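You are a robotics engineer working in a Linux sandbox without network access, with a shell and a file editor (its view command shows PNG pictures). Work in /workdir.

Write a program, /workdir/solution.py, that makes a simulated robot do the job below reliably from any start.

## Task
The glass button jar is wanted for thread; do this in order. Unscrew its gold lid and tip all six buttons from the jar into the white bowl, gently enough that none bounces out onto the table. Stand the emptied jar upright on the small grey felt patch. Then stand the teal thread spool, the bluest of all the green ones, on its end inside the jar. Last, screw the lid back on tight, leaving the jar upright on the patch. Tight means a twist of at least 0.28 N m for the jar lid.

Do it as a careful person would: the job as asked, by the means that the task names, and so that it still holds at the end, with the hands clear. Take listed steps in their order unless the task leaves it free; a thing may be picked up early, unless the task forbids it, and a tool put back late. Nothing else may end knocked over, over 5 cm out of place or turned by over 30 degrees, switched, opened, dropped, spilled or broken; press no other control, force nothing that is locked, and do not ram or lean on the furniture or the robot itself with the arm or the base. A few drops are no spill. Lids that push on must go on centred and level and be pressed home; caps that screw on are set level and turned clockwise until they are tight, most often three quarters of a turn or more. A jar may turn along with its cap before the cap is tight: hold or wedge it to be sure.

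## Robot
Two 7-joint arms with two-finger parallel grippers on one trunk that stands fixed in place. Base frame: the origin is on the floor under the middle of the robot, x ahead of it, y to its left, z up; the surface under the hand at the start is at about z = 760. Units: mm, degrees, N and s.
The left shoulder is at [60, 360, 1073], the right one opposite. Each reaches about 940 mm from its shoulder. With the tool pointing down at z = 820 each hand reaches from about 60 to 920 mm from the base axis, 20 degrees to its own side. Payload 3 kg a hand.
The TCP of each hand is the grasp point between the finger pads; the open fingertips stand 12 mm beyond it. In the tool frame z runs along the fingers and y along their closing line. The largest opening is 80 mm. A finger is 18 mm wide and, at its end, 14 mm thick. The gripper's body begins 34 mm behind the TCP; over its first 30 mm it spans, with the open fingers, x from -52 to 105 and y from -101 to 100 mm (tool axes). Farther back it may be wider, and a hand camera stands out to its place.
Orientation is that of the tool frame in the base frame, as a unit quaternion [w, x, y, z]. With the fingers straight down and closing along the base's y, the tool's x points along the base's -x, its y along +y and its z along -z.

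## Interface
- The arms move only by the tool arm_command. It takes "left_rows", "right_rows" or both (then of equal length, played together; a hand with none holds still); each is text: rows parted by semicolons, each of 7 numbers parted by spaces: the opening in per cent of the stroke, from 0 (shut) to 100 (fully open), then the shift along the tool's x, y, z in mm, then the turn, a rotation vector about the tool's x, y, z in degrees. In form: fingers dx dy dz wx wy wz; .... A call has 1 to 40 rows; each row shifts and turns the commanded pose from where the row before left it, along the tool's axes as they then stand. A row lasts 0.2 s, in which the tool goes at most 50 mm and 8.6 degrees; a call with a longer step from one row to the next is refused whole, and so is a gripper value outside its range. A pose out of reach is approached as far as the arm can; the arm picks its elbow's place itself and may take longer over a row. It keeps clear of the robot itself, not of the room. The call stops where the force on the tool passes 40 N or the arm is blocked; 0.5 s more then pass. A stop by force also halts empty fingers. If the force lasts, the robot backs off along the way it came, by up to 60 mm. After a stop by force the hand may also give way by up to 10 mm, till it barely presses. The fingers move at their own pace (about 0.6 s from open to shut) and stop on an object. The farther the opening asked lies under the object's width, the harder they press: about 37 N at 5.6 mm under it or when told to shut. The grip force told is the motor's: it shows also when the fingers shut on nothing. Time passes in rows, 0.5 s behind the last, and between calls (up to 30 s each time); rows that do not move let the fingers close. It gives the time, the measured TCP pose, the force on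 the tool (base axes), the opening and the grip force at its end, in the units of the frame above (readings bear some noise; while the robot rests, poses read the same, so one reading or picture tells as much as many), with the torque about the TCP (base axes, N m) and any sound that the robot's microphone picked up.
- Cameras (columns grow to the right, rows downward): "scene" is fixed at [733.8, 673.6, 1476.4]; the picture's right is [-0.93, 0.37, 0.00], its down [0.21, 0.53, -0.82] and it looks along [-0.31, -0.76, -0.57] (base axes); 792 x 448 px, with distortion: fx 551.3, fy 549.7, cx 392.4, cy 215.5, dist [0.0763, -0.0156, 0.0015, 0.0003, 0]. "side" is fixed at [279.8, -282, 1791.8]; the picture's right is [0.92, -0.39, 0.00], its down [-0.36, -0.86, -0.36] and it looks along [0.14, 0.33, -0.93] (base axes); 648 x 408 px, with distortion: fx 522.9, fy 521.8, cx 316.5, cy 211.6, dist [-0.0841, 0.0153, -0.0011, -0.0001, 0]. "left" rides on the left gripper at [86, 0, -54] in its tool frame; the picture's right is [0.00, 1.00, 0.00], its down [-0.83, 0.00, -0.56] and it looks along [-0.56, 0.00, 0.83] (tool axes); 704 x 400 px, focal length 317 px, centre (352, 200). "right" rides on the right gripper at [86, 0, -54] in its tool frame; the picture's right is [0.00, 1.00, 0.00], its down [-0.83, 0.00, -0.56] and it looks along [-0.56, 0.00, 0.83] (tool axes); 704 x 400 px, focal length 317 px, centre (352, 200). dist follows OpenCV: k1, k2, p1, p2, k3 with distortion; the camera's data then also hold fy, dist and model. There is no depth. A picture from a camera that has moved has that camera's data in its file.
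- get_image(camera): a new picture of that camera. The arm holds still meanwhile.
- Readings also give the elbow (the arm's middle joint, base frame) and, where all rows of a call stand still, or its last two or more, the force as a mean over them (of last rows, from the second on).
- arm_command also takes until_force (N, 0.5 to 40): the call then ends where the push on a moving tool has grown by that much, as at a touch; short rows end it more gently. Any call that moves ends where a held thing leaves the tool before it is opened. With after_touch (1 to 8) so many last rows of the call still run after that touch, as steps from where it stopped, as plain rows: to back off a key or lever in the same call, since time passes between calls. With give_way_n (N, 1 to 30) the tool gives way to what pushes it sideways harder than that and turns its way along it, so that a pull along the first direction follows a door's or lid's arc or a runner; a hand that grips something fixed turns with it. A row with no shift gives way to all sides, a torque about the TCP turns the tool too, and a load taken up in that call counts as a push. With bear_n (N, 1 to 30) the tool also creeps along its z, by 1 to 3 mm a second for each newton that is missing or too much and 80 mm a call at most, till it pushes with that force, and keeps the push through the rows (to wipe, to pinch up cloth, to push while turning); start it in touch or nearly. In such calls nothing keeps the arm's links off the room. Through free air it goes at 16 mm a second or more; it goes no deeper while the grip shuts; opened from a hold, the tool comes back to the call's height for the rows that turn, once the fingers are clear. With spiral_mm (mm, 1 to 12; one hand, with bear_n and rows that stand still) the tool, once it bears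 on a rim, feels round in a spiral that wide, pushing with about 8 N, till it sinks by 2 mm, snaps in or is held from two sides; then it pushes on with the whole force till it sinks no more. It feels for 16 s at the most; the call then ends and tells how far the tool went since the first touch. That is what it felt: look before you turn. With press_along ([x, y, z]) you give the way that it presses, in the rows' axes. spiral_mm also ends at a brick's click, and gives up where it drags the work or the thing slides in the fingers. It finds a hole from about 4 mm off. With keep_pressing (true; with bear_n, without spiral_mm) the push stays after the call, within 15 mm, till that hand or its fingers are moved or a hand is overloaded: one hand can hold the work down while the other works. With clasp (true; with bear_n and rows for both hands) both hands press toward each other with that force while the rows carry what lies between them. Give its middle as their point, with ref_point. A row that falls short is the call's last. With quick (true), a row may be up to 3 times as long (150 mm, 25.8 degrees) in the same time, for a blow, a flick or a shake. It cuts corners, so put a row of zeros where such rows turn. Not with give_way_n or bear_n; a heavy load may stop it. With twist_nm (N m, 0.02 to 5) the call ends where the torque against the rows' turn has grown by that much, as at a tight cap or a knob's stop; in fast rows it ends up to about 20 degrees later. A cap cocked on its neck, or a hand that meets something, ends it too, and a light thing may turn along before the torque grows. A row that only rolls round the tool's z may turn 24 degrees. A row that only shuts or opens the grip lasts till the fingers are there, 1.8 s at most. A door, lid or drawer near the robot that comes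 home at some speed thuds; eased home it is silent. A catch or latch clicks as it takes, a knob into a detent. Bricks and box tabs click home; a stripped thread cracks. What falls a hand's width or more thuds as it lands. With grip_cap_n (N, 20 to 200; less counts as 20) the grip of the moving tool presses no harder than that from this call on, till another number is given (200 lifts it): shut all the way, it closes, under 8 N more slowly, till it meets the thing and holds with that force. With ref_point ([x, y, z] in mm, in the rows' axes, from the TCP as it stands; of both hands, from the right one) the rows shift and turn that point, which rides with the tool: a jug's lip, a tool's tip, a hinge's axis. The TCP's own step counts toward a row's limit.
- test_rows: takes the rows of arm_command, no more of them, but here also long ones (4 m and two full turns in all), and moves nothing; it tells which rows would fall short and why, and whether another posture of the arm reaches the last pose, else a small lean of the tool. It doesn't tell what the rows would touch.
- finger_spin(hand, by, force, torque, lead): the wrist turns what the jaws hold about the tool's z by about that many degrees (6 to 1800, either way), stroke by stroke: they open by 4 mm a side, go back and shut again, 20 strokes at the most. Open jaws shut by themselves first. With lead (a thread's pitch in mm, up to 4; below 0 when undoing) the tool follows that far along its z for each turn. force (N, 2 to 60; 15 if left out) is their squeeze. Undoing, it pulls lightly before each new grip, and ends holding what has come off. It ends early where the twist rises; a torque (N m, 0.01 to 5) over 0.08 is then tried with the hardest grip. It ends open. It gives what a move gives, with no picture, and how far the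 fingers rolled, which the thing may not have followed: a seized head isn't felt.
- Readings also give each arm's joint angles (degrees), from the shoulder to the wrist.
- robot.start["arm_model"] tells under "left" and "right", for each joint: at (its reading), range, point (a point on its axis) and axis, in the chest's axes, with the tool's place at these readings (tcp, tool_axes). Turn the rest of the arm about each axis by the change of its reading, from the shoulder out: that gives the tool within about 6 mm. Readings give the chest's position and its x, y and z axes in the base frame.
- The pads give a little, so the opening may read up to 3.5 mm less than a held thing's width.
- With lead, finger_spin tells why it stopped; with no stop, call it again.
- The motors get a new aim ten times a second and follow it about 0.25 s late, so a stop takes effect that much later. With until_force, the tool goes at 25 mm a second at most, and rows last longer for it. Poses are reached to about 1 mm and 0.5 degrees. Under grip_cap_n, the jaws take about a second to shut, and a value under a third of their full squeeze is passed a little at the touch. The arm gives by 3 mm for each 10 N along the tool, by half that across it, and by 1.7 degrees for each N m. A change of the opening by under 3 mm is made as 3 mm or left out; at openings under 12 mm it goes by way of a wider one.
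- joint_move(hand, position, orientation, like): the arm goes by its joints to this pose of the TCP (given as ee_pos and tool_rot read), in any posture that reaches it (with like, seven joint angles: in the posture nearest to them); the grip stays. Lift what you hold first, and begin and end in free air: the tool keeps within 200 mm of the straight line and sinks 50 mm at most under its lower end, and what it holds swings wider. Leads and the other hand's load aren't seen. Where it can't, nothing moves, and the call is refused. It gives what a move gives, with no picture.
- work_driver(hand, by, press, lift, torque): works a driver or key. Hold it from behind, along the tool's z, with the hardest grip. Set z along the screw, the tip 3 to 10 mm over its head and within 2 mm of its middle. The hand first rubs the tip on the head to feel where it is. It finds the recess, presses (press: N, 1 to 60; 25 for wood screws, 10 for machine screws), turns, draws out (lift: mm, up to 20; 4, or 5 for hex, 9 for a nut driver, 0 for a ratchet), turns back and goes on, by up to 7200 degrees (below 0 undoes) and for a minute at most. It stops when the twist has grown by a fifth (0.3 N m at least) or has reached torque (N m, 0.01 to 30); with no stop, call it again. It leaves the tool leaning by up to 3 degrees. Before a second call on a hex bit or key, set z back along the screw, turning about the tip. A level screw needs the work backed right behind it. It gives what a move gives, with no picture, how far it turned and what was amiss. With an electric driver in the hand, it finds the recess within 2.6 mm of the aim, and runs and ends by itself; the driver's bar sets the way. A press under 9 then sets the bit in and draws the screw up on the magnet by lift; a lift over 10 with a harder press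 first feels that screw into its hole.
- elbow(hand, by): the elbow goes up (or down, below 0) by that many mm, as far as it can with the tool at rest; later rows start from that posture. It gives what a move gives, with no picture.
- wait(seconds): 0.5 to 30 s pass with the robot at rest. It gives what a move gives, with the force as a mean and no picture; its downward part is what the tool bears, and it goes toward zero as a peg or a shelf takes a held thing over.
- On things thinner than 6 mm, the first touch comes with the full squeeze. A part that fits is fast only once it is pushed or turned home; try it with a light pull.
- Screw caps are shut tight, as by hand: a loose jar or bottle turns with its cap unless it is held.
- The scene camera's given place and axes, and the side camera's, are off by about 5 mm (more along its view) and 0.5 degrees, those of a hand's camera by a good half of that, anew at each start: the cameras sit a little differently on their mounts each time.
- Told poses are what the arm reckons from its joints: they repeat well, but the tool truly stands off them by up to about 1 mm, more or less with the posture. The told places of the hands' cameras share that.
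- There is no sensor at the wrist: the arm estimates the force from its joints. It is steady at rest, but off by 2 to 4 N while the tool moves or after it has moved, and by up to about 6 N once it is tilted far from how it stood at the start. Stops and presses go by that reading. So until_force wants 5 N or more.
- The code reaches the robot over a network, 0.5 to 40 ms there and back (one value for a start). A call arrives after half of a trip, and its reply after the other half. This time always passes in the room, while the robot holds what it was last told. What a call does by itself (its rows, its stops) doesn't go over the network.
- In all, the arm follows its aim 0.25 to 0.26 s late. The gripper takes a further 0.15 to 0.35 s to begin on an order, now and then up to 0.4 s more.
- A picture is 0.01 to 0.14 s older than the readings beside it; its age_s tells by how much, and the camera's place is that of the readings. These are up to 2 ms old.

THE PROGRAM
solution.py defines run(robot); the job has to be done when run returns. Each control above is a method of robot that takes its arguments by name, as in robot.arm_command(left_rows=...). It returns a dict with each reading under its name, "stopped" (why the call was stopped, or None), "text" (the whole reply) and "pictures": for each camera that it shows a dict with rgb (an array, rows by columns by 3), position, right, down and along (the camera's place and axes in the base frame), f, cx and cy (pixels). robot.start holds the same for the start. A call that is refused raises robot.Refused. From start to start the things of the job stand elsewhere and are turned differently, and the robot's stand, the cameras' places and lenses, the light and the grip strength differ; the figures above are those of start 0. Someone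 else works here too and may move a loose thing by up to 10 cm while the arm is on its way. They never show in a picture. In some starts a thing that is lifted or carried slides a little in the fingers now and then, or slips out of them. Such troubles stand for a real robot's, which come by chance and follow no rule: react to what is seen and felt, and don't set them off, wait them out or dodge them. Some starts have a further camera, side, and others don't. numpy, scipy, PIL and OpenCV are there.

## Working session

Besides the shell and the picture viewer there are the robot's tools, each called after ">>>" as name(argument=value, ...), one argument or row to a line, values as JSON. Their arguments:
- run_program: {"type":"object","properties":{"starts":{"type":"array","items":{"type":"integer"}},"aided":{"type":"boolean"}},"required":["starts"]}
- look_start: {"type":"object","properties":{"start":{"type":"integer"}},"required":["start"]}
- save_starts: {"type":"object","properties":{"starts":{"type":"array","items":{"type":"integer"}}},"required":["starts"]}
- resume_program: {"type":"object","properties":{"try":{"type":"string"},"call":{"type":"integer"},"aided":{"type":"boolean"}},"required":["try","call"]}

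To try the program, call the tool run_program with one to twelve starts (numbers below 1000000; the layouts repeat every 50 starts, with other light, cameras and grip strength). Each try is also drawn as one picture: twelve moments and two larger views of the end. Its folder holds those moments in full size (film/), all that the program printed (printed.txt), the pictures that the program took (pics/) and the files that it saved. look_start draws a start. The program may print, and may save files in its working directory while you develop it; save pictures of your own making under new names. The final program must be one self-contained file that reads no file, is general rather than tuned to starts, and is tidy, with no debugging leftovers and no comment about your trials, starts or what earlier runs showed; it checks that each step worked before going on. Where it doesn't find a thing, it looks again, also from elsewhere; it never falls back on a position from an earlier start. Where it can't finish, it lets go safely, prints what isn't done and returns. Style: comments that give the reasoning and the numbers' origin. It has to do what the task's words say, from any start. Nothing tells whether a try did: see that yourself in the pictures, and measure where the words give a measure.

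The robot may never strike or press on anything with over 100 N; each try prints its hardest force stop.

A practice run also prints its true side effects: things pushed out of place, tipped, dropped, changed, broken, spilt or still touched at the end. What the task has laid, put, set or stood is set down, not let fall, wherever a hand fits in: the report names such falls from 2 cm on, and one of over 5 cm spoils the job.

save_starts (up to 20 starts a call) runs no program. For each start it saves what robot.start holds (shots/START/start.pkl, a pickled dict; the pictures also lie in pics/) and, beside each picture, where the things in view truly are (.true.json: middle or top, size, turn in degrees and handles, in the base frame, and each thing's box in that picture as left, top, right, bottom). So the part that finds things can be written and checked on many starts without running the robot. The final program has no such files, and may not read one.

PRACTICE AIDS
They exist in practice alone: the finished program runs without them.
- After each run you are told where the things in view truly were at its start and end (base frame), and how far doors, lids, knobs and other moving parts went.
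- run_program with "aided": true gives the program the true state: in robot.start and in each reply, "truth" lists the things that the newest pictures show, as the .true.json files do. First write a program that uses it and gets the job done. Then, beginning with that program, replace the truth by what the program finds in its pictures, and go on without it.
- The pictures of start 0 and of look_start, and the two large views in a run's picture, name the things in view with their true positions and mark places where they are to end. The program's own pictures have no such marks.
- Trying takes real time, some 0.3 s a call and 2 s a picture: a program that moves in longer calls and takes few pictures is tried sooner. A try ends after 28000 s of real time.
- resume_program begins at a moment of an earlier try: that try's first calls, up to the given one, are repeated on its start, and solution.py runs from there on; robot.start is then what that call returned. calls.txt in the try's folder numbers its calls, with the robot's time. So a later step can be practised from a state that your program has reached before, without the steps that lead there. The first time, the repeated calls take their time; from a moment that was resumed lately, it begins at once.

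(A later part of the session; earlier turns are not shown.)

>>> run_program(
  starts=[103,105,106,110,111,112,113,114,115,116],
  aided=true,
)

```text
start 103: the program ran to its end; ended at 486 s after 341 calls; force stops 0; side effects: none; picture: runs/056_start103/film.png
truly, at the start (base frame, mm): button jar middle [282.0, -119.0, 809.0], turned 161.0 degrees; damping bowl middle [445.0, -102.0, 786.0], turned 37.0 degrees; button middle [295.0, -124.0, 769.0], turned -39.0 degrees; felt patch middle [356.0, 311.0, 761.0], turned -160.0 degrees; thread spool middle [758.0, 139.0, 778.0], turned 31.0 degrees; snap press lever middle [762.0, -210.0, 1070.0], turned to -0.0 degrees (shut 0.0, open 32.0); press ram middle [822.0, -210.0, 922.0], slid to -0.0 (shut 0.0, open 39.0); sticky tape roll middle [692.0, -283.0, 805.0], turned -8.0 degrees; moss green thread spool middle [568.0, 278.0, 775.0], turned 34.0 degrees; forest green thread spool middle [601.0, 194.0, 775.0], turned 33.0 degrees; forest green thread spool middle [628.0, 208.0, 775.0], turned 33.0 degrees; tape dispenser middle [670.0, -280.0, 787.0], turned -8.0 degrees; forest green thread spool middle [596.0, 295.0, 775.0], turned 33.0 degrees; taped bottle green thread spool middle [609.0, 116.0, 777.0], turned 34.0 degrees; taped bottle green thread spool middle [636.0, 136.0, 777.0], turned 34.0 degrees; taped forest green thread spool middle [654.0, 226.0, 776.0], turned 33.0 degrees
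truly, at the end (base frame, mm): button jar middle [356.0, 311.0, 812.0], turned -125.0 degrees; damping bowl middle [445.0, -102.0, 786.0], turned 37.0 degrees; button middle [461.0, -107.0, 769.0], turned 100.0 degrees; button middle [457.0, -104.0, 772.0], turned -151.0 degrees; button middle [440.0, -118.0, 772.0], turned 99.0 degrees; button middle [431.0, -113.0, 769.0], turned 64.0 degrees; button middle [454.0, -85.0, 773.0], turned 153.0 degrees; button middle [524.0, -64.0, 762.0], turned -136.0 degrees; felt patch middle [355.0, 313.0, 761.0], turned -160.0 degrees; thread spool middle [355.0, 311.0, 795.0], turned 171.0 degrees; jar lid middle [356.0, 311.0, 857.0], turned 38.0 degrees; stitch length dial middle [644.0, 651.0, 978.0], turned to -20.0 degrees (shut -60.0, open 60.0); bobbin winder shaft middle [695.0, 640.0, 1039.0], turned to 0.0 degrees (shut 0.0, open 360.0); bobbin winder lever middle [687.0, 692.0, 1043.0], slid to 0.0 (shut 0.0, open 20.0); handwheel middle [705.0, 581.0, 975.0], turned to -0.0 degrees (shut 0.0, open 360.0)
truly, parts that move: snap press lever turns from 0 (shut) to 32 (open) degrees: -0 at the start, -0 to -0 on the way, -0 at the end; press ram slides from 0 (shut) to 39 (open) mm: -0 at the start, -0 to -0 on the way, -0 at the end; handwheel turns from 0 (shut) to 360 (open) degrees: -0 at the start, -0 to -0 on the way, -0 at the end; bobbin winder shaft turns from 0 (shut) to 360 (open) degrees: 0 at the start, 0 to 0 on the way, 0 at the end; stitch length dial turns from -60 (shut) to 60 (open) degrees: -20 at the start, -20 to -20 on the way, -20 at the end; bobbin winder lever slides from 0 (shut) to 20 (open) mm: 0 at the start, 0 to 0 on the way, 0 at the end; stitch pattern dial turns from -60 (shut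) to 60 (open) degrees: -60 at the start, -60 to -60 on the way, -60 at the end; lint roller drum turns from 0 (shut) to 360 (open) degrees: 0 at the start, 0 to 0 on the way, 0 at the end
While tipping the buttons into the bowl: the jar slid in the fingers
The lid is tightened to about 0.62 N m.
Finished, but not all buttons seem to lie in the bowl

start 105: the program ran to its end; ended at 442 s after 309 calls; force stops 0; side effects: none; picture: runs/056_start105/film.png
truly, at the start (base frame, mm): button jar middle [519.0, -11.0, 809.0], turned 168.0 degrees; damping bowl middle [385.0, -235.0, 786.0], turned 14.0 degrees; button middle [505.0, -8.0, 766.0], turned 168.0 degrees; button middle [523.0, -24.0, 766.0], turned -152.0 degrees; button middle [528.0, -1.0, 766.0], turned -112.0 degrees; button middle [510.0, -21.0, 769.0], turned -72.0 degrees; button middle [533.0, -14.0, 769.0], turned -32.0 degrees; button middle [515.0, 2.0, 769.0], turned 8.0 degrees; felt patch middle [338.0, 270.0, 761.0], turned 176.0 degrees; thread spool middle [758.0, 89.0, 778.0], turned 31.0 degrees; snap press lever middle [762.0, -260.0, 1070.0], turned to -0.0 degrees (shut 0.0, open 32.0); press ram middle [822.0, -260.0, 922.0], slid to -0.0 (shut 0.0, open 39.0); jar lid middle [519.0, -11.0, 854.0], turned 168.0 degrees; handwheel middle [705.0, 531.0, 975.0], turned to -0.0 degrees (shut 0.0, open 360.0); bobbin winder shaft middle [695.0, 590.0, 1039.0], turned to 0.0 degrees (shut 0.0, open 360.0); sticky tape roll middle [692.0, -333.0, 805.0], turned -8.0 degrees
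truly, at the end (base frame, mm): button jar middle [341.0, 269.0, 812.0], turned -164.0 degrees; damping bowl middle [385.0, -235.0, 786.0], turned 14.0 degrees; button middle [393.0, -253.0, 772.0], turned 90.0 degrees; button middle [399.0, -241.0, 769.0], turned 104.0 degrees; button middle [390.0, -248.0, 776.0], turned 72.0 degrees; button middle [372.0, -247.0, 769.0], turned -19.0 degrees; button middle [369.0, -244.0, 772.0], turned -161.0 degrees; button middle [381.0, -226.0, 769.0], turned 127.0 degrees; felt patch middle [340.0, 271.0, 761.0], turned 176.0 degrees; thread spool middle [340.0, 268.0, 795.0], turned -148.0 degrees; jar lid middle [341.0, 269.0, 857.0], turned -26.0 degrees; stitch length dial middle [644.0, 601.0, 978.0], turned to -20.0 degrees (shut -60.0, open 60.0); bobbin winder shaft middle [695.0, 590.0, 1039.0], turned to 0.0 degrees (shut 0.0, open 360.0); stitch pattern dial middle [644.0, 601.0, 895.0], turned to -60.0 degrees (shut -60.0, open 60.0); handwheel middle [705.0, 531.0, 975.0], turned to -0.0 degrees (shut 0.0, open 360.0)
truly, parts that move: snap press lever turns from 0 (shut) to 32 (open) degrees: -0 at the start, -0 to -0 on the way, -0 at the end; press ram slides from 0 (shut) to 39 (open) mm: -0 at the start, -0 to -0 on the way, -0 at the end; handwheel turns from 0 (shut) to 360 (open) degrees: -0 at the start, -0 to -0 on the way, -0 at the end; bobbin winder shaft turns from 0 (shut) to 360 (open) degrees: 0 at the start, 0 to 0 on the way, 0 at the end; stitch length dial turns from -60 (shut) to 60 (open) degrees: -20 at the start, -20 to -20 on the way, -20 at the end; lint roller drum turns from 0 (shut) to 360 (open) degrees: 0 at the start, 0 to 0 on the way, 0 at the end; stitch pattern dial turns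 from -60 (shut) to 60 (open) degrees: -60 at the start, -60 to -60 on the way, -60 at the end
The lid is tightened to about 0.69 N m.
Done.

start 106: the program ran to its end; ended at 504 s after 355 calls; force stops 0; side effects: none; picture: runs/056_start106/film.png
truly, at the start (base frame, mm): button jar middle [335.0, 39.0, 809.0], turned 37.0 degrees; damping bowl middle [583.0, -92.0, 786.0], turned 72.0 degrees; button middle [337.0, 25.0, 766.0], turned 117.0 degrees; button middle [333.0, 53.0, 769.0], turned 157.0 degrees; button middle [324.0, 31.0, 769.0], turned -163.0 degrees; button middle [348.0, 34.0, 769.0], turned -123.0 degrees; felt patch middle [452.0, 230.0, 761.0], turned -32.0 degrees; thread spool middle [758.0, 189.0, 778.0], turned 31.0 degrees; snap press lever middle [762.0, -160.0, 1070.0], turned to -0.0 degrees (shut 0.0, open 32.0); lint roller middle [619.0, 446.0, 785.0], turned 1.0 degrees; moss green thread spool middle [568.0, 328.0, 775.0], turned 34.0 degrees; forest green thread spool middle [596.0, 345.0, 775.0], turned 33.0 degrees; handwheel middle [705.0, 631.0, 975.0], turned to -0.0 degrees (shut 0.0, open 360.0); lint roller drum middle [678.0, 447.0, 785.0], turned to 0.0 degrees (shut 0.0, open 360.0); forest green thread spool middle [601.0, 244.0, 775.0], turned 33.0 degrees; forest green thread spool middle [628.0, 258.0, 775.0], turned 33.0 degrees
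truly, at the end (base frame, mm): button jar middle [452.0, 233.0, 812.0], turned 46.0 degrees; damping bowl middle [583.0, -92.0, 786.0], turned 72.0 degrees; button middle [579.0, -108.0, 772.0], turned -27.0 degrees; button middle [603.0, -95.0, 774.0], turned 53.0 degrees; button middle [564.0, -93.0, 771.0], turned -179.0 degrees; button middle [585.0, -81.0, 769.0], turned 35.0 degrees; button middle [601.0, -92.0, 771.0], turned -99.0 degrees; felt patch middle [450.0, 231.0, 761.0], turned -32.0 degrees; thread spool middle [452.0, 232.0, 795.0], turned 171.0 degrees; jar lid middle [452.0, 233.0, 857.0], turned -156.0 degrees
truly, parts that move: snap press lever turns from 0 (shut) to 32 (open) degrees: -0 at the start, -0 to -0 on the way, -0 at the end; handwheel turns from 0 (shut) to 360 (open) degrees: -0 at the start, -0 to -0 on the way, -0 at the end; lint roller drum turns from 0 (shut) to 360 (open) degrees: 0 at the start, 0 to 0 on the way, 0 at the end; press ram slides from 0 (shut) to 39 (open) mm: -0 at the start, -0 to -0 on the way, -0 at the end; stitch length dial turns from -60 (shut) to 60 (open) degrees: -20 at the start, -20 to -20 on the way, -20 at the end; iron heat dial turns from 0 (shut) to 270 (open) degrees: 0 at the start, 0 to 0 on the way, 0 at the end
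While tipping the buttons into the bowl: the jar slid in the fingers
The lid is tightened to about 0.61 N m.
Done.

start 110: the program ran to its end; ended at 464 s after 329 calls; force stops 0; side effects: none; picture: runs/056_start110/film.png
truly, at the start (base frame, mm): button jar middle [267.0, 134.0, 809.0], turned 86.0 degrees; damping bowl middle [401.0, 80.0, 786.0], turned -164.0 degrees; button middle [268.0, 148.0, 766.0], turned 86.0 degrees; button middle [255.0, 142.0, 769.0], turned -154.0 degrees; button middle [279.0, 140.0, 769.0], turned -74.0 degrees; felt patch middle [376.0, 470.0, 761.0], turned -143.0 degrees; thread spool middle [758.0, 189.0, 778.0], turned 31.0 degrees; snap press lever middle [762.0, -160.0, 1070.0], turned to -0.0 degrees (shut 0.0, open 32.0); jar lid middle [267.0, 134.0, 854.0], turned 86.0 degrees; leaf green thread spool middle [640.0, 119.0, 777.0], turned 33.0 degrees; taped bottle green thread spool middle [609.0, 166.0, 777.0], turned 34.0 degrees; press ram middle [822.0, -160.0, 922.0], slid to -0.0 (shut 0.0, open 39.0); snap fastener middle [698.0, -51.0, 766.0], turned -90.0 degrees; snap fastener middle [691.0, -93.0, 766.0], turned -90.0 degrees; tailors chalk middle [552.0, -219.0, 763.0], turned -70.0 degrees; taped bottle green thread spool middle [636.0, 186.0, 777.0], turned 34.0 degrees
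truly, at the end (base frame, mm): button jar middle [374.0, 469.0, 812.0], turned 121.0 degrees; damping bowl middle [381.0, 143.0, 786.0], turned -165.0 degrees; button middle [389.0, 126.0, 771.0], turned 26.0 degrees; button middle [405.0, 143.0, 772.0], turned 121.0 degrees; button middle [362.0, 142.0, 771.0], turned 61.0 degrees; button middle [387.0, 161.0, 771.0], turned 97.0 degrees; button middle [383.0, 141.0, 769.0], turned -118.0 degrees; button middle [388.0, 148.0, 775.0], turned 65.0 degrees; felt patch middle [375.0, 469.0, 761.0], turned -143.0 degrees; thread spool middle [374.0, 469.0, 795.0], turned -146.0 degrees; jar lid middle [374.0, 469.0, 857.0], turned -70.0 degrees; stitch length dial middle [644.0, 701.0, 978.0], turned to -20.0 degrees (shut -60.0, open 60.0)
truly, parts that move: snap press lever turns from 0 (shut) to 32 (open) degrees: -0 at the start, -0 to -0 on the way, -0 at the end; press ram slides from 0 (shut) to 39 (open) mm: -0 at the start, -0 to -0 on the way, -0 at the end; lint roller drum turns from 0 (shut) to 360 (open) degrees: 0 at the start, 0 to 0 on the way, 0 at the end; handwheel turns from 0 (shut) to 360 (open) degrees: -0 at the start, -0 to -0 on the way, -0 at the end; power switch slides from 0 (shut) to 22 (open) mm: 0 at the start, 0 to 0 on the way, 0 at the end; stitch pattern dial turns from -60 (shut) to 60 (open) degrees: -60 at the start, -60 to -60 on the way, -60 at the end; stitch length dial turns from -60 (shut) to 60 (open) degrees: -20 at the start, -20 to -20 on the way, -20 at the end
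The lid is tightened to about 0.63 N m.
Done.

start 111: the program ran to its end; ended at 454 s after 328 calls; force stops 0; side effects: none; picture: runs/056_start111/film.png
truly, at the start (base frame, mm): button jar middle [206.0, -6.0, 809.0], turned 170.0 degrees; damping bowl middle [327.0, -196.0, 786.0], turned 15.0 degrees; button middle [215.0, 5.0, 766.0], turned -110.0 degrees; felt patch middle [396.0, 453.0, 761.0], turned 163.0 degrees; thread spool middle [708.0, 139.0, 778.0], turned 31.0 degrees; snap press lever middle [712.0, -210.0, 1070.0], turned to -0.0 degrees (shut 0.0, open 32.0); handwheel middle [655.0, 581.0, 975.0], turned to -0.0 degrees (shut 0.0, open 360.0); press ram middle [772.0, -210.0, 922.0], slid to -0.0 (shut 0.0, open 39.0); forest green thread spool middle [546.0, 295.0, 775.0], turned 33.0 degrees; bobbin winder shaft middle [645.0, 640.0, 1039.0], turned to 0.0 degrees (shut 0.0, open 360.0); lint roller middle [569.0, 396.0, 785.0], turned 1.0 degrees; moss green thread spool middle [518.0, 278.0, 775.0], turned 34.0 degrees; lint roller drum middle [628.0, 397.0, 785.0], turned to 0.0 degrees (shut 0.0, open 360.0); taped forest green thread spool middle [604.0, 226.0, 776.0], turned 33.0 degrees; taped jade green thread spool middle [630.0, 242.0, 775.0], turned 33.0 degrees; forest green thread spool middle [578.0, 208.0, 775.0], turned 33.0 degrees
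truly, at the end (base frame, mm): button jar middle [395.0, 449.0, 812.0], turned -100.0 degrees; damping bowl middle [327.0, -196.0, 786.0], turned 15.0 degrees; button middle [337.0, -202.0, 772.0], turned 115.0 degrees; button middle [318.0, -212.0, 769.0], turned -37.0 degrees; button middle [339.0, -211.0, 773.0], turned 135.0 degrees; button middle [312.0, -190.0, 769.0], turned -86.0 degrees; button middle [340.0, -188.0, 769.0], turned -179.0 degrees; button middle [312.0, -200.0, 772.0], turned 147.0 degrees; felt patch middle [395.0, 454.0, 761.0], turned 163.0 degrees; thread spool middle [395.0, 449.0, 795.0], turned -165.0 degrees; jar lid middle [395.0, 449.0, 857.0], turned -14.0 degrees; stitch length dial middle [594.0, 651.0, 978.0], turned to -20.0 degrees (shut -60.0, open 60.0); bobbin winder shaft middle [645.0, 640.0, 1039.0], turned to 0.0 degrees (shut 0.0, open 360.0); bobbin winder lever middle [637.0, 692.0, 1043.0], slid to 0.0 (shut 0.0, open 20.0); handwheel middle [655.0, 581.0, 975.0], turned to -0.0 degrees (shut 0.0, open 360.0); stitch pattern dial middle [594.0, 651.0, 895.0], turned to -60.0 degrees (shut -60.0, open 60.0)
truly, parts that move: snap press lever turns from 0 (shut) to 32 (open) degrees: -0 at the start, -0 to -0 on the way, -0 at the end; handwheel turns from 0 (shut) to 360 (open) degrees: -0 at the start, -0 to -0 on the way, -0 at the end; press ram slides from 0 (shut) to 39 (open) mm: -0 at the start, -0 to -0 on the way, -0 at the end; bobbin winder shaft turns from 0 (shut) to 360 (open) degrees: 0 at the start, 0 to 0 on the way, 0 at the end; lint roller drum turns from 0 (shut) to 360 (open) degrees: 0 at the start, 0 to 0 on the way, 0 at the end; stitch length dial turns from -60 (shut) to 60 (open) degrees: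 -20 at the start, -20 to -20 on the way, -20 at the end; stitch pattern dial turns from -60 (shut) to 60 (open) degrees: -60 at the start, -60 to -60 on the way, -60 at the end; bobbin winder lever slides from 0 (shut) to 20 (open) mm: 0 at the start, 0 to 0 on the way, 0 at the end
The lid is tightened to about 0.60 N m.
Done.

start 112: the program ran to its end; ended at 477 s after 312 calls; force stops 0; side effects: none; picture: runs/056_start112/film.png
truly, at the start (base frame, mm): button jar middle [512.0, 75.0, 809.0], turned 0.0 degrees; damping bowl middle [312.0, -317.0, 786.0], turned 104.0 degrees; button middle [526.0, 75.0, 766.0], turned 0.0 degrees; button middle [505.0, 87.0, 766.0], turned 40.0 degrees; button middle [505.0, 63.0, 766.0], turned 80.0 degrees; button middle [519.0, 87.0, 769.0], turned 120.0 degrees; button middle [498.0, 75.0, 769.0], turned 160.0 degrees; button middle [519.0, 63.0, 769.0], turned -160.0 degrees; felt patch middle [419.0, 407.0, 761.0], turned -139.0 degrees; thread spool middle [758.0, 89.0, 778.0], turned 31.0 degrees; snap press lever middle [762.0, -260.0, 1070.0], turned to -0.0 degrees (shut 0.0, open 32.0); press ram middle [822.0, -260.0, 922.0], slid to -0.0 (shut 0.0, open 39.0); jar lid middle [512.0, 75.0, 854.0], turned 0.0 degrees; handwheel middle [705.0, 531.0, 975.0], turned to -0.0 degrees (shut 0.0, open 360.0); moss green thread spool middle [568.0, 228.0, 775.0], turned 34.0 degrees; bobbin winder shaft middle [695.0, 590.0, 1039.0], turned to 0.0 degrees (shut 0.0, open 360.0)
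truly, at the end (base frame, mm): button jar middle [417.0, 406.0, 812.0], turned 69.0 degrees; damping bowl middle [312.0, -317.0, 786.0], turned 104.0 degrees; button middle [315.0, -314.0, 772.0], turned -130.0 degrees; button middle [300.0, -333.0, 772.0], turned -34.0 degrees; button middle [307.0, -332.0, 769.0], turned 167.0 degrees; button middle [293.0, -311.0, 772.0], turned 9.0 degrees; button middle [325.0, -302.0, 772.0], turned -152.0 degrees; button middle [300.0, -307.0, 769.0], turned 104.0 degrees; felt patch middle [422.0, 407.0, 761.0], turned -139.0 degrees; thread spool middle [418.0, 406.0, 795.0], turned -165.0 degrees; jar lid middle [417.0, 406.0, 857.0], turned -151.0 degrees; stitch length dial middle [644.0, 601.0, 978.0], turned to -20.0 degrees (shut -60.0, open 60.0); bobbin winder shaft middle [695.0, 590.0, 1039.0], turned to 0.0 degrees (shut 0.0, open 360.0); stitch pattern dial middle [644.0, 601.0, 895.0], turned to -60.0 degrees (shut -60.0, open 60.0); handwheel middle [705.0, 531.0, 975.0], turned to -0.0 degrees (shut 0.0, open 360.0)
truly, parts that move: snap press lever turns from 0 (shut) to 32 (open) degrees: -0 at the start, -0 to -0 on the way, -0 at the end; press ram slides from 0 (shut) to 39 (open) mm: -0 at the start, -0 to -0 on the way, -0 at the end; handwheel turns from 0 (shut) to 360 (open) degrees: -0 at the start, -0 to -0 on the way, -0 at the end; bobbin winder shaft turns from 0 (shut) to 360 (open) degrees: 0 at the start, 0 to 0 on the way, 0 at the end; stitch length dial turns from -60 (shut) to 60 (open) degrees: -20 at the start, -20 to -20 on the way, -20 at the end; stitch pattern dial turns from -60 (shut) to 60 (open) degrees: -60 at the start, -60 to -60 on the way, -60 at the end; power switch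 slides from 0 (shut) to 22 (open) mm: 0 at the start, 0 to 0 on the way, 0 at the end; lint roller drum turns from 0 (shut) to 360 (open) degrees: 0 at the start, 0 to 0 on the way, 0 at the end
The lid is tightened to about 1.05 N m.
Done.

start 113: the program ran to its end; ended at 497 s after 349 calls; force stops 0; side effects: none; picture: runs/056_start113/film.png
truly, at the start (base frame, mm): button jar middle [473.0, 200.0, 809.0], turned 2.0 degrees; damping bowl middle [390.0, -202.0, 786.0], turned -91.0 degrees; button middle [487.0, 200.0, 766.0], turned 2.0 degrees; button middle [466.0, 212.0, 766.0], turned 42.0 degrees; button middle [466.0, 188.0, 766.0], turned 82.0 degrees; button middle [480.0, 212.0, 769.0], turned 122.0 degrees; button middle [459.0, 200.0, 769.0], turned 162.0 degrees; button middle [480.0, 188.0, 769.0], turned -158.0 degrees; felt patch middle [308.0, 337.0, 761.0], turned 99.0 degrees; thread spool middle [758.0, 189.0, 778.0], turned 31.0 degrees; snap press lever middle [762.0, -160.0, 1070.0], turned to -0.0 degrees (shut 0.0, open 32.0); jar lid middle [473.0, 200.0, 854.0], turned 2.0 degrees; moss green thread spool middle [568.0, 328.0, 775.0], turned 34.0 degrees; forest green thread spool middle [596.0, 345.0, 775.0], turned 33.0 degrees; lint roller middle [619.0, 446.0, 785.0], turned 1.0 degrees; press ram middle [822.0, -160.0, 922.0], slid to -0.0 (shut 0.0, open 39.0)
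truly, at the end (base frame, mm): button jar middle [305.0, 339.0, 812.0], turned 128.0 degrees; damping bowl middle [390.0, -202.0, 786.0], turned -91.0 degrees; button middle [396.0, -202.0, 773.0], turned -108.0 degrees; button middle [384.0, -184.0, 771.0], turned 154.0 degrees; button middle [394.0, -215.0, 769.0], turned -102.0 degrees; button middle [395.0, -221.0, 772.0], turned -53.0 degrees; button middle [373.0, -205.0, 769.0], turned 118.0 degrees; button middle [415.0, -209.0, 773.0], turned -27.0 degrees; felt patch middle [310.0, 336.0, 761.0], turned 99.0 degrees; thread spool middle [305.0, 339.0, 795.0], turned -109.0 degrees; jar lid middle [305.0, 339.0, 857.0], turned 100.0 degrees
truly, parts that move: snap press lever turns from 0 (shut) to 32 (open) degrees: -0 at the start, -0 to -0 on the way, -0 at the end; press ram slides from 0 (shut) to 39 (open) mm: -0 at the start, -0 to -0 on the way, -0 at the end; handwheel turns from 0 (shut) to 360 (open) degrees: -0 at the start, -0 to -0 on the way, -0 at the end; lint roller drum turns from 0 (shut) to 360 (open) degrees: 0 at the start, 0 to 0 on the way, 0 at the end; stitch length dial turns from -60 (shut) to 60 (open) degrees: -20 at the start, -20 to -20 on the way, -20 at the end; stitch pattern dial turns from -60 (shut) to 60 (open) degrees: -60 at the start, -60 to -60 on the way, -60 at the end
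While tipping the buttons into the bowl: the right hand was stopped: stopped in row 2 (right hand): the held thing left the tool; the commanded pose is now the measured one
The lid is tightened to about 0.84 N m.
Done.

start 114: the program ran to its end; ended at 469 s after 328 calls; force stops 0; side effects: none; picture: runs/056_start114/film.png
truly, at the start (base frame, mm): button jar middle [544.0, 23.0, 809.0], turned -4.0 degrees; damping bowl middle [413.0, -293.0, 786.0], turned 147.0 degrees; button middle [558.0, 22.0, 766.0], turned -4.0 degrees; button middle [538.0, 35.0, 766.0], turned 36.0 degrees; button middle [536.0, 11.0, 766.0], turned 76.0 degrees; button middle [552.0, 34.0, 769.0], turned 116.0 degrees; button middle [530.0, 24.0, 769.0], turned 156.0 degrees; button middle [550.0, 10.0, 769.0], turned -164.0 degrees; felt patch middle [463.0, 396.0, 761.0], turned 179.0 degrees; thread spool middle [758.0, 139.0, 778.0], turned 31.0 degrees; snap press lever middle [762.0, -210.0, 1070.0], turned to -0.0 degrees (shut 0.0, open 32.0); press ram middle [822.0, -210.0, 922.0], slid to -0.0 (shut 0.0, open 39.0); handwheel middle [705.0, 581.0, 975.0], turned to -0.0 degrees (shut 0.0, open 360.0); sticky tape roll middle [692.0, -283.0, 805.0], turned -8.0 degrees; lint roller middle [619.0, 396.0, 785.0], turned 1.0 degrees; moss green thread spool middle [568.0, 278.0, 775.0], turned 34.0 degrees
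truly, at the end (base frame, mm): button jar middle [463.0, 399.0, 812.0], turned 29.0 degrees; damping bowl middle [413.0, -293.0, 786.0], turned 147.0 degrees; button middle [433.0, -315.0, 774.0], turned 23.0 degrees; button middle [429.0, -294.0, 773.0], turned -37.0 degrees; button middle [395.0, -292.0, 769.0], turned 162.0 degrees; button middle [425.0, -298.0, 775.0], turned 12.0 degrees; button middle [428.0, -284.0, 769.0], turned 157.0 degrees; button middle [413.0, -308.0, 769.0], turned 64.0 degrees; felt patch middle [463.0, 396.0, 761.0], turned 179.0 degrees; thread spool middle [462.0, 398.0, 795.0], turned -132.0 degrees; jar lid middle [463.0, 399.0, 857.0], turned 165.0 degrees; stitch length dial middle [644.0, 651.0, 978.0], turned to -20.0 degrees (shut -60.0, open 60.0); bobbin winder shaft middle [695.0, 640.0, 1039.0], turned to 0.0 degrees (shut 0.0, open 360.0); bobbin winder lever middle [687.0, 692.0, 1043.0], slid to 0.0 (shut 0.0, open 20.0); handwheel middle [705.0, 581.0, 975.0], turned to -0.0 degrees (shut 0.0, open 360.0)
truly, parts that move: snap press lever turns from 0 (shut) to 32 (open) degrees: -0 at the start, -0 to -0 on the way, -0 at the end; press ram slides from 0 (shut) to 39 (open) mm: -0 at the start, -0 to -0 on the way, -0 at the end; handwheel turns from 0 (shut) to 360 (open) degrees: -0 at the start, -0 to -0 on the way, -0 at the end; lint roller drum turns from 0 (shut) to 360 (open) degrees: 0 at the start, 0 to 0 on the way, 0 at the end; stitch length dial turns from -60 (shut) to 60 (open) degrees: -20 at the start, -20 to -20 on the way, -20 at the end; bobbin winder shaft turns from 0 (shut) to 360 (open) degrees: 0 at the start, 0 to 0 on the way, 0 at the end; bobbin winder lever slides from 0 (shut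) to 20 (open) mm: 0 at the start, 0 to 0 on the way, 0 at the end; power switch slides from 0 (shut) to 22 (open) mm: 0 at the start, 0 to 0 on the way, 0 at the end
The lid is tightened to about 0.60 N m.
Done.

start 115: the program ran to its end; ended at 508 s after 355 calls; force stops 0; side effects: none; picture: runs/056_start115/film.png
truly, at the start (base frame, mm): button jar middle [338.0, -183.0, 809.0], turned 40.0 degrees; damping bowl middle [467.0, -358.0, 786.0], turned -75.0 degrees; button middle [340.0, -197.0, 766.0], turned 120.0 degrees; button middle [327.0, -192.0, 769.0], turned -160.0 degrees; button middle [351.0, -188.0, 769.0], turned -120.0 degrees; felt patch middle [483.0, 88.0, 761.0], turned 163.0 degrees; thread spool middle [808.0, 89.0, 778.0], turned 31.0 degrees; jar lid middle [338.0, -183.0, 854.0], turned 40.0 degrees; snap press lever middle [812.0, -260.0, 1070.0], turned to -0.0 degrees (shut 0.0, open 32.0); taped bottle green thread spool middle [659.0, 66.0, 777.0], turned 34.0 degrees; forest green thread spool middle [651.0, 144.0, 775.0], turned 33.0 degrees; leaf green thread spool middle [690.0, 19.0, 777.0], turned 33.0 degrees; taped bottle green thread spool middle [686.0, 86.0, 777.0], turned 34.0 degrees; forest green thread spool middle [678.0, 158.0, 775.0], turned 33.0 degrees
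truly, at the end (base frame, mm): button jar middle [485.0, 86.0, 812.0], turned 57.0 degrees; damping bowl middle [467.0, -358.0, 786.0], turned -75.0 degrees; button middle [480.0, -385.0, 774.0], turned -67.0 degrees; button middle [476.0, -343.0, 769.0], turned -72.0 degrees; button middle [481.0, -345.0, 772.0], turned -158.0 degrees; button middle [495.0, -362.0, 773.0], turned -170.0 degrees; button middle [454.0, -338.0, 772.0], turned -110.0 degrees; button middle [469.0, -365.0, 769.0], turned 168.0 degrees; felt patch middle [485.0, 87.0, 761.0], turned 163.0 degrees; thread spool middle [494.0, 91.0, 795.0], turned 157.0 degrees; stitch length dial middle [694.0, 601.0, 978.0], turned to -20.0 degrees (shut -60.0, open 60.0)
truly, parts that move: snap press lever turns from 0 (shut) to 32 (open) degrees: -0 at the start, -0 to -0 on the way, -0 at the end; handwheel turns from 0 (shut) to 360 (open) degrees: -0 at the start, -0 to -0 on the way, -0 at the end; stitch length dial turns from -60 (shut) to 60 (open) degrees: -20 at the start, -20 to -20 on the way, -20 at the end; bobbin winder shaft turns from 0 (shut) to 360 (open) degrees: 0 at the start, 0 to 0 on the way, 0 at the end; stitch pattern dial turns from -60 (shut) to 60 (open) degrees: -60 at the start, -60 to -60 on the way, -60 at the end; press ram slides from 0 (shut) to 39 (open) mm: -0 at the start, -0 to -0 on the way, -0 at the end; lint roller drum turns from 0 (shut) to 360 (open) degrees: 0 at the start, 0 to 0 on the way, 0 at the end
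The lid is tightened to about 0.98 N m.
Done.

start 116: the program ran to its end; ended at 453 s after 324 calls; force stops 0; side effects: none; picture: runs/056_start116/film.png
truly, at the start (base frame, mm): button jar middle [300.0, 230.0, 809.0], turned 94.0 degrees; damping bowl middle [286.0, -24.0, 786.0], turned -3.0 degrees; button middle [289.0, 222.0, 766.0], turned 134.0 degrees; button middle [312.0, 224.0, 766.0], turned 174.0 degrees; button middle [288.0, 236.0, 769.0], turned -146.0 degrees; button middle [301.0, 216.0, 769.0], turned -106.0 degrees; felt patch middle [301.0, 336.0, 761.0], turned 101.0 degrees; thread spool middle [758.0, 89.0, 778.0], turned 31.0 degrees; stitch length dial middle [644.0, 601.0, 978.0], turned to -20.0 degrees (shut -60.0, open 60.0); bobbin winder shaft middle [695.0, 590.0, 1039.0], turned to 0.0 degrees (shut 0.0, open 360.0); handwheel middle [705.0, 531.0, 975.0], turned to -0.0 degrees (shut 0.0, open 360.0); bobbin winder lever middle [687.0, 642.0, 1043.0], slid to 0.0 (shut 0.0, open 20.0); jar lid middle [300.0, 230.0, 854.0], turned 94.0 degrees; stitch pattern dial middle [644.0, 601.0, 895.0], turned to -60.0 degrees (shut -60.0, open 60.0); taped bottle green thread spool middle [609.0, 66.0, 777.0], turned 34.0 degrees; snap press lever middle [762.0, -260.0, 1070.0], turned to -0.0 degrees (shut 0.0, open 32.0)
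truly, at the end (base frame, mm): button jar middle [304.0, 337.0, 812.0], turned 125.0 degrees; damping bowl middle [286.0, -24.0, 786.0], turned -3.0 degrees; button middle [289.0, -43.0, 771.0], turned -89.0 degrees; button middle [312.0, -20.0, 773.0], turned 5.0 degrees; button middle [303.0, -35.0, 772.0], turned 156.0 degrees; button middle [271.0, -31.0, 771.0], turned 109.0 degrees; button middle [287.0, -20.0, 769.0], turned -168.0 degrees; button middle [272.0, -11.0, 772.0], turned -42.0 degrees; felt patch middle [303.0, 336.0, 761.0], turned 101.0 degrees; thread spool middle [304.0, 338.0, 795.0], turned -140.0 degrees; jar lid middle [304.0, 337.0, 857.0], turned -179.0 degrees; stitch length dial middle [644.0, 601.0, 978.0], turned to -20.0 degrees (shut -60.0, open 60.0); bobbin winder shaft middle [695.0, 590.0, 1039.0], turned to 0.0 degrees (shut 0.0, open 360.0); bobbin winder lever middle [687.0, 642.0, 1043.0], slid to 0.0 (shut 0.0, open 20.0); stitch pattern dial middle [644.0, 601.0, 895.0], turned to -60.0 degrees (shut -60.0, open 60.0); handwheel middle [705.0, 531.0, 975.0], turned to -0.0 degrees (shut 0.0, open 360.0)
truly, parts that move: stitch length dial turns from -60 (shut) to 60 (open) degrees: -20 at the start, -20 to -20 on the way, -20 at the end; bobbin winder shaft turns from 0 (shut) to 360 (open) degrees: 0 at the start, 0 to 0 on the way, 0 at the end; handwheel turns from 0 (shut) to 360 (open) degrees: -0 at the start, -0 to -0 on the way, -0 at the end; bobbin winder lever slides from 0 (shut) to 20 (open) mm: 0 at the start, 0 to 0 on the way, 0 at the end; stitch pattern dial turns from -60 (shut) to 60 (open) degrees: -60 at the start, -60 to -60 on the way, -60 at the end; snap press lever turns from 0 (shut) to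 32 (open) degrees: -0 at the start, -0 to -0 on the way, -0 at the end; press ram slides from 0 (shut) to 39 (open) mm: -0 at the start, -0 to -0 on the way, -0 at the end; lint roller drum turns from 0 (shut) to 360 (open) degrees: 0 at the start, 0 to 0 on the way, 0 at the end
The lid is tightened to about 0.66 N m.
Done.
```

```bash
cd /workdir && ./st 056 | cut -c1-330; ./lg 056_start103 113 160 | cut -c1-220; sed -n '/def see_jar_in_hand/,/def workplaces/p' src/f_job.py; sed -n '/def free_worker/,$p' src/f_job.py
```

```text
056_start103 82:REFUSED 121!lift_jar:the jar slid in the fingers 158:thud 196:insert_spool 199:roll_spool 216:pick_spoolF 232:pick_spoolT lean 0.45 lean 0.23 | jar [356, 311, 812] t0 patch [355, 313, 761] t0 spool [355, 311, 795] t0 lid [356, 311, 857] t0
056_start105 166:insert_spool 169:roll_spool 186:pick_spoolF 202:pick_spoolT lean 0.18 lean 0.31 | jar [341, 269, 812] t0 patch [340, 271, 761] t0 spool [340, 268, 795] t0 lid [341, 269, 857] t0
056_start106 126!lift_jar:the jar slid in the fingers 164:thud 198:insert_spool 200:roll_spool 217:pick_spoolF 233:pick_spoolT lean 0.11 lean 0.30 | jar [452, 233, 812] t0 patch [450, 231, 761] t0 spool [452, 232, 795] t0 lid [452, 233, 857] t0
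056_start110 40:REFUSED 179:insert_spool 181:roll_spool 198:pick_spoolF 214:pick_spoolT lean 0.06 lean 0.07 | jar [374, 469, 812] t0 patch [375, 469, 761] t0 spool [374, 469, 795] t0 lid [374, 469, 857] t0
056_start111 170:insert_spool 172:roll_spool 189:pick_spoolF 206:pick_spoolT lean 0.15 lean 0.17 | jar [395, 449, 812] t0 patch [395, 454, 761] t0 spool [395, 449, 795] t0 lid [395, 449, 857] t0
056_start112 132:thud 171:insert_spool 174:roll_spool 191:pick_spoolF 207:pick_spoolT lean 0.26 lean 0.31 | jar [417, 406, 812] t0 patch [422, 407, 761] t0 spool [418, 406, 795] t0 lid [417, 406, 857] t0
056_start113 126!set_down:the right hand was stopped: stopped in row 2 (right hand): the held th 162:thud 201:insert_spool 204:roll_spool 222:pick_spoolF 238:pick_spoolT lean 0.27 lean 0.19 | jar [305, 339, 812] t0 patch [310, 336, 761] t0 spool [305, 339, 795] t0 lid [305, 339, 857] t0
056_start114 133:thud 172:insert_spool 174:roll_spool 192:pick_spoolF 209:pick_spoolT lean 0.24 lean 0.15 | jar [463, 399, 812] t0 patch [463, 396, 761] t0 spool [462, 398, 795] t0 lid [463, 399, 857] t0
056_start115 167:insert_spool 169:roll_spool 188:pick_spoolF 204:pick_spoolT lean 5.05 230:rock_jar lean 1.17 lean 1.07 292:REFUSED | jar [485, 86, 812] t0 patch [485, 87, 761] t0 spool [494, 91, 795] t180 lid [485, 86, 857] t0
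056_start116 172:insert_spool 175:roll_spool 192:pick_spoolF 210:pick_spoolT lean 0.37 lean 0.42 | jar [304, 337, 812] t0 patch [303, 336, 761] t0 spool [304, 338, 795] t180 lid [304, 337, 857] t0
 113 163.0 pour 
 116 168.4 lift_jar 
 117 169.6 see_jar_in_hand 
 118 169.6 shot 118_see_jar_in_hand_right.pkl
 118 169.6 <see_jar_in_hand -> . 
 118 169.6 stand_here right
 118 169.6 set_down right T[277.2 -116.2 838.1] z[85 -50 -15]
 120 173.7 STOP arm_command stopped in row 13 (right hand): the force on the tool changed by as much as was asked; the commanded pose now lies on the 
 120 173.7 right.feel T[277.2 -116.2 823.1] z[85 -50 -15] -> True T[277.1 -115.4 835.9] z[85 -50 -15] 
 121 174.8 right.fingers 80 opening 80.0 
 121 174.8 !! lift_jar the jar slid in the fingers
 121 174.8 !! pour the jar slid in the fingers
 121 174.8 let_go 
 121 174.8 free_worker 
 121 174.8 free_holder 
 121 174.8 release_jar 
 122 175.5 right.fingers 80 opening 80.0 
 127 188.3 pour 
 127 188.3 see_bowl 
 130 192.8 shot 130_see_bowl_left.pkl
 130 192.8 find_bowl [445.9 -103.6 811.] 110 -> (T[444.4 -102.1 760.] ,0.69) 
 130 192.8 <see_bowl [444.4 -102.1 760.] err [-0.6 -0.1] 
 130 192.8 plan_hold ()
 130 192.8 see_jar 
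 132 194.6 shot 132_see_jar_left.pkl
 132 194.6 find_lid 861 [280.6 -119.4 861.] 110 [6] 
 132 194.6 find_ring 760 [280.6 -119.4 861.] 110 [6] -> T[280.3 -120.2 761.]  
 132 194.6 <see_jar [280.3 -120.2 760.] err [0.3 -1.2] 
 132 194.6 holds [280.3 -120.2 760.] ()
 132 194.6 <holds -> [12] 
 132 194.6 <plan_hold -> [12] 
 134 198.6 hold_jar [12]
 135 199.3 right.fingers 80 opening 80.0 
 140 204.6 shot 140_hold_jar_right.pkl
 140 204.6 find_lid 861 [280.3 -120.2 760.] 60 [6] 
 140 204.6 find_ring 760 [280.3 -120.2 760.] 60 [6] -> T[280.3 -119.8 760.6]  
 142 206.1 shot 142_hold_jar_right.pkl
 142 206.1 find_lid 861 [280.3 -119.8 760.] 60 [6] 
 142 206.1 find_ring 760 [280.3 -119.8 760.] 60 [6] -> T[279.7 -119.4 760.9]  
 144 207.3 shot 144_hold_jar_right.pkl
 144 207.3 find_lid 861 [279.7 -119.4 760.] 60 [6] 
 144 207.3 find_ring 760 [279.7 -119.4 760.] 60 [6] -> T[279.6 -119.3 760.5]  
 144 207.3 descend right T[275. -115.4 813.] z[76 -64 -14]
 145 210.1 right.feel T[275. -115.4 813.] z[76 -64 -14] -> False T[275. -115.6 813.3] z[76 -63 -14] 
 146 210.8 take right jar T[279.6 -119.3 760.]  64
 147 212.4 right.fingers 0 opening 63.2 
 147 212.4 lift_jar 
 148 213.6 see_jar_in_hand 
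 149 213.6 shot 149_see_jar_in_hand_right.pkl
 149 213.6 <see_jar_in_hand -> . 
 149 213.6 plan_pour 
 150 213.6 <plan_pour -> ((0,-75),[4]) 
 151 217.3 tip (0,-75) True
 151 217.3 see_jar_in_hand 
 152 217.3 shot 152_see_jar_in_hand_right.pkl
 152 217.3 <see_jar_in_hand -> . 
 152 217.3 find_bowl [444.4 -102.1 760.] 15 -> (T[444.9 -101.6 760.] ,0.43) 
 153 220.3 see_jar_in_hand 
 154 220.3 shot 154_see_jar_in_hand_right.pkl
 154 220.3 <see_jar_in_hand -> . 
 154 220.3 find_bowl [444.9 -101.6 760.] 15 -> (T[446.9 -99.6 760.] ,0.50) 
 155 222.5 see_jar_in_hand 
 156 222.5 shot 156_see_jar_in_hand_right.pkl
 156 222.5 <see_jar_in_hand -> . 
 156 222.5 find_bowl [446.9 -99.6 760.] 15 -> (T[445.9 -100.6 760.] ,0.43) 
 158 232.3 TEXT heard: thud
    def see_jar_in_hand(self):
        """A carried jar may have slid or swung in the fingers; the ring on its neck shows that."""
        holder = self.holder
        shot = holder.shoot()
        T = find_held_ring(shot, holder.pose, holder.pose @ holder.held)
        if not holder.holds(2 * JAR_R):
            raise Trouble("the jar slipped")
        if T is not None:
            holder.held = np.linalg.inv(holder.pose) @ T
            holder.load = carried(holder.held, JAR_BALLS)
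        return shot

    def lift_jar(self):
        """Lift the held jar clear of the table, and make sure that it has come along."""
        holder = self.holder
        self.hold = None
        holder.shift(22 * Z, step=8)
        self.see_jar_in_hand()
        if np.linalg.inv(holder.held)[2, 3] > 64:   # from 66 mm up the glass narrows and gives no hold
            self.stand_here(holder)
            raise Trouble("the jar slid in the fingers")

    def workplaces(self, near, strokes=()):
    def free_worker(self):
        worker = self.worker
        if worker.cargo and worker.holds(worker.width):
            if worker.cargo == "jar":
                self.stand_here(worker)
            elif worker.cargo == "spool" or not self.on_neck():
                worker.shift(40 * Z, step=10)
                self.put_aside(worker, self.free_spots(worker.pose[:3, 3], 72))
        if worker.cargo:
            worker.fingers(80)
        if worker.pose[2, 3] < TABLE + 170:
            worker.shift(70 * Z)

    def on_neck(self):
        """Whether the lid in the worker's fingers is down on the jar."""
        top = (self.worker.pose @ self.worker.held)[:3, 3]
        return apart(top, self.jar) < 10 and top[2] < self.jar[2] + LID_TOP + 8

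    def free_holder(self):
        holder = self.holder
        if holder.cargo and holder.holds(holder.width) and self.hold is None:
            if not self.carry_jar(holder, self.free_spots(holder.pose[:3, 3], JAR_R + 20)):
                self.stand_here(holder)
        if holder.pose[2, 3] < TABLE + 100:
            self.release_jar()
        elif holder.cargo:
            holder.fingers(80)

    def stand_here(self, hand):
        below = at_height((hand.pose @ hand.held)[:3, 3], TABLE + FELT_H)
        self.set_down(hand, upright(hand.held, hand.pose[:3, :3], below))

    def let_go(self):
        """Put down whatever is still held and bring both hands clear."""
        acts = [self.free_worker, self.free_holder, lambda: self.rest(self.worker), lambda: self.rest(self.holder)]
        for _ in range(4):   # one arm may have been in the other's way
            if all([self.attempt("letting go", act) for act in acts]):
                break
        self.worker, self.holder = self.left, self.right

    def attempt(self, name, step):
        try:
            step()
            return True
        except (Trouble, self.worker.robot.Refused) as trouble:
            print(f"While {name}: {trouble}")
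            return False

    def persist(self, name, step):
        """Try a step until it works, each time anew with empty hands. Tells whether it did."""
        for _ in range(8):
            if self.attempt(name, step):
                return True
            self.let_go()
            if self.left.cargo or self.right.cargo:
                break
        return False


def run(robot):
    job = Job(robot)
    steps = [("finding the things", job.survey), ("unscrewing the lid", job.open_jar),
             ("tipping the buttons into the bowl", job.pour), ("standing the emptied jar on the felt", job.check_empty),
             ("standing the spool in the jar", job.spool_to_jar), ("screwing the lid on", job.close_jar),
             ("leaving the jar on the felt", job.jar_to_felt)]
    for number, (name, step) in enumerate(steps):
        if not job.persist(name, step):
            print("Not done:", ", ".join(name for name, _ in steps[number:]))
            return
    job.let_go()
    print("Finished, but " + " and ".join(job.flaws) if job.flaws else "Done.")
```

```bash
cd /workdir && ./lg 056_start106 113 150 | cut -c1-220 | grep -v "^.*rank"; ./lg 056_start113 113 135 | cut -c1-220
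```

```text
 113 162.8 lid_spots 
 113 162.8 holds [450.1 228.5 763.] ((40,-40),(10,-50),(-10,-50))
 113 162.8 <holds -> [8] 
 113 162.8 <lid_spots -> [20] 
 113 162.8 put_aside left [20]
 114 164.7 set_down left T[420.1 31.8 774.7] z[-39 -14 -91]
 116 168.9 STOP arm_command stopped in row 13 (left hand): the force on the tool changed by as much as was asked; the commanded pose now lies on the r
 116 168.9 left.feel T[420.1 31.8 759.7] z[-39 -14 -91] -> True T[420. 32. 774.7] z[-40 -14 -91] 
 117 170.1 left.fingers 79 opening 78.8 
 118 171.2 pour 
 121 176.5 lift_jar 
 122 178.7 see_jar_in_hand 
 123 178.7 shot 123_see_jar_in_hand_right.pkl
 123 178.7 <see_jar_in_hand -> . 
 123 178.7 stand_here right
 123 178.7 set_down right T[337. 37.2 841.3] z[91 -33 -23]
 125 183.4 STOP arm_command stopped in row 13 (right hand): the force on the tool changed by as much as was asked; the commanded pose now lies on the 
 125 183.4 right.feel T[337. 37.2 826.3] z[91 -33 -23] -> True T[336. 37.4 839.9] z[91 -33 -24] 
 126 184.5 right.fingers 80 opening 80.0 
 126 184.5 !! lift_jar the jar slid in the fingers
 126 184.5 !! pour the jar slid in the fingers
 126 184.5 let_go 
 126 184.5 free_worker 
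 126 184.5 free_holder 
 126 184.5 release_jar 
 127 185.2 right.fingers 80 opening 80.0 
 132 197.7 pour 
 132 197.7 see_bowl 
 135 201.3 shot 135_see_bowl_left.pkl
 135 201.3 find_bowl [582.6 -90.5 811.] 110 -> (T[582.6 -90.5 760.] ,0.68) 
 135 201.3 <see_bowl [582.6 -90.5 760.] err [-0.4 1.5] 
 135 201.3 plan_hold ()
 135 201.3 see_jar 
 137 202.6 shot 137_see_jar_left.pkl
 137 202.6 find_lid 861 [343.1 34. 861.] 110 [6] 
 137 202.6 find_ring 760 [343.1 34. 861.] 110 [6] -> T[337.1 43.2 761.]  
 137 202.6 <see_jar [337.1 43.2 760.] err [0.1 -0.8] 
 137 202.6 holds [337.1 43.2 760.] ()
 137 202.6 <holds -> [14] 
 137 202.6 <plan_hold -> [14] 
 139 207.1 hold_jar [14]
 140 207.8 right.fingers 80 opening 80.0 
 146 214.6 shot 146_hold_jar_right.pkl
 146 214.6 find_lid 861 [337.1 43.2 760.] 60 [6] 
 146 214.6 find_ring 760 [337.1 43.2 760.] 60 [6] -> T[337.3 42. 759.8]  
 148 216.3 shot 148_hold_jar_right.pkl
 148 216.3 find_lid 861 [337.3 42. 760.] 60 [6] 
 148 216.3 find_ring 760 [337.3 42. 760.] 60 [6] -> T[337.5 42. 760.]  
 150 217.5 shot 150_hold_jar_right.pkl
 150 217.5 find_lid 861 [337.5 42. 760.] 60 [6] 
 150 217.5 find_ring 760 [337.5 42. 760.] 60 [6] -> T[337. 42.4 760.7]  
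 150 217.5 descend right T[331.4 44.5 813.] z[93 -34 -14]
 113 159.3 left.feel T[473.3 202.4 880.3] z[-21 -37 -91] -> False T[473.2 202. 879.8] z[-21 -37 -91] 
 114 161.1 lid_spots 
 114 161.1 holds [307.8 340.4 763.] ((40,-40),(10,-50),(-10,-50))
 114 161.1 <holds -> [6] 
 114 161.1 <lid_spots -> [20] 
 114 161.1 put_aside left [20]
 115 163.8 set_down left T[525.7 109.6 776.1] z[-37 21 -91]
 117 167.8 STOP arm_command stopped in row 13 (left hand): the force on the tool changed by as much as was asked; the commanded pose now lies on the r
 117 167.8 left.feel T[525.7 109.6 761.1] z[-37 21 -91] -> True T[526.1 110.2 776.6] z[-37 20 -91] 
 118 168.9 left.fingers 79 opening 79.2 
 119 170.0 pour 
 123 177.0 lift_jar 
 124 178.8 see_jar_in_hand 
 125 178.8 shot 125_see_jar_in_hand_right.pkl
 125 178.8 <see_jar_in_hand -> . 
 125 178.8 stand_here right
 125 178.8 set_down right T[465.6 196.7 836.2] z[93 34 -13]
 126 180.0 STOP arm_command stopped in row 2 (right hand): the held thing left the tool; the commanded pose is now the measured one F [0.8, 1.0, -1.4]
 126 180.0 !! set_down the right hand was stopped: stopped in row 2 (right hand): the held thing left the tool; the commanded pose is now the measured
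 126 180.0 !! stand_here the right hand was stopped: stopped in row 2 (right hand): the held thing left the tool; the commanded pose is now the measur
 126 180.0 !! lift_jar the right hand was stopped: stopped in row 2 (right hand): the held thing left the tool; the commanded pose is now the measured
 126 180.0 !! pour the right hand was stopped: stopped in row 2 (right hand): the held thing left the tool; the commanded pose is now the measured one
 126 180.0 let_go 
 126 180.0 free_worker 
 126 180.0 free_holder 
 126 180.0 release_jar 
 127 181.1 right.fingers 80 opening 79.9 
 132 193.5 pour 
 132 193.5 see_bowl 
 135 197.2 shot 135_see_bowl_left.pkl
 135 197.2 find_bowl [390.7 -199.4 811.] 110 -> (T[389.2 -197.9 760.] ,0.69) 
 135 197.2 <see_bowl [389.2 -197.9 760.] err [-0.8 4.1] 
 135 197.2 plan_hold ()
 135 197.2 see_jar 
```

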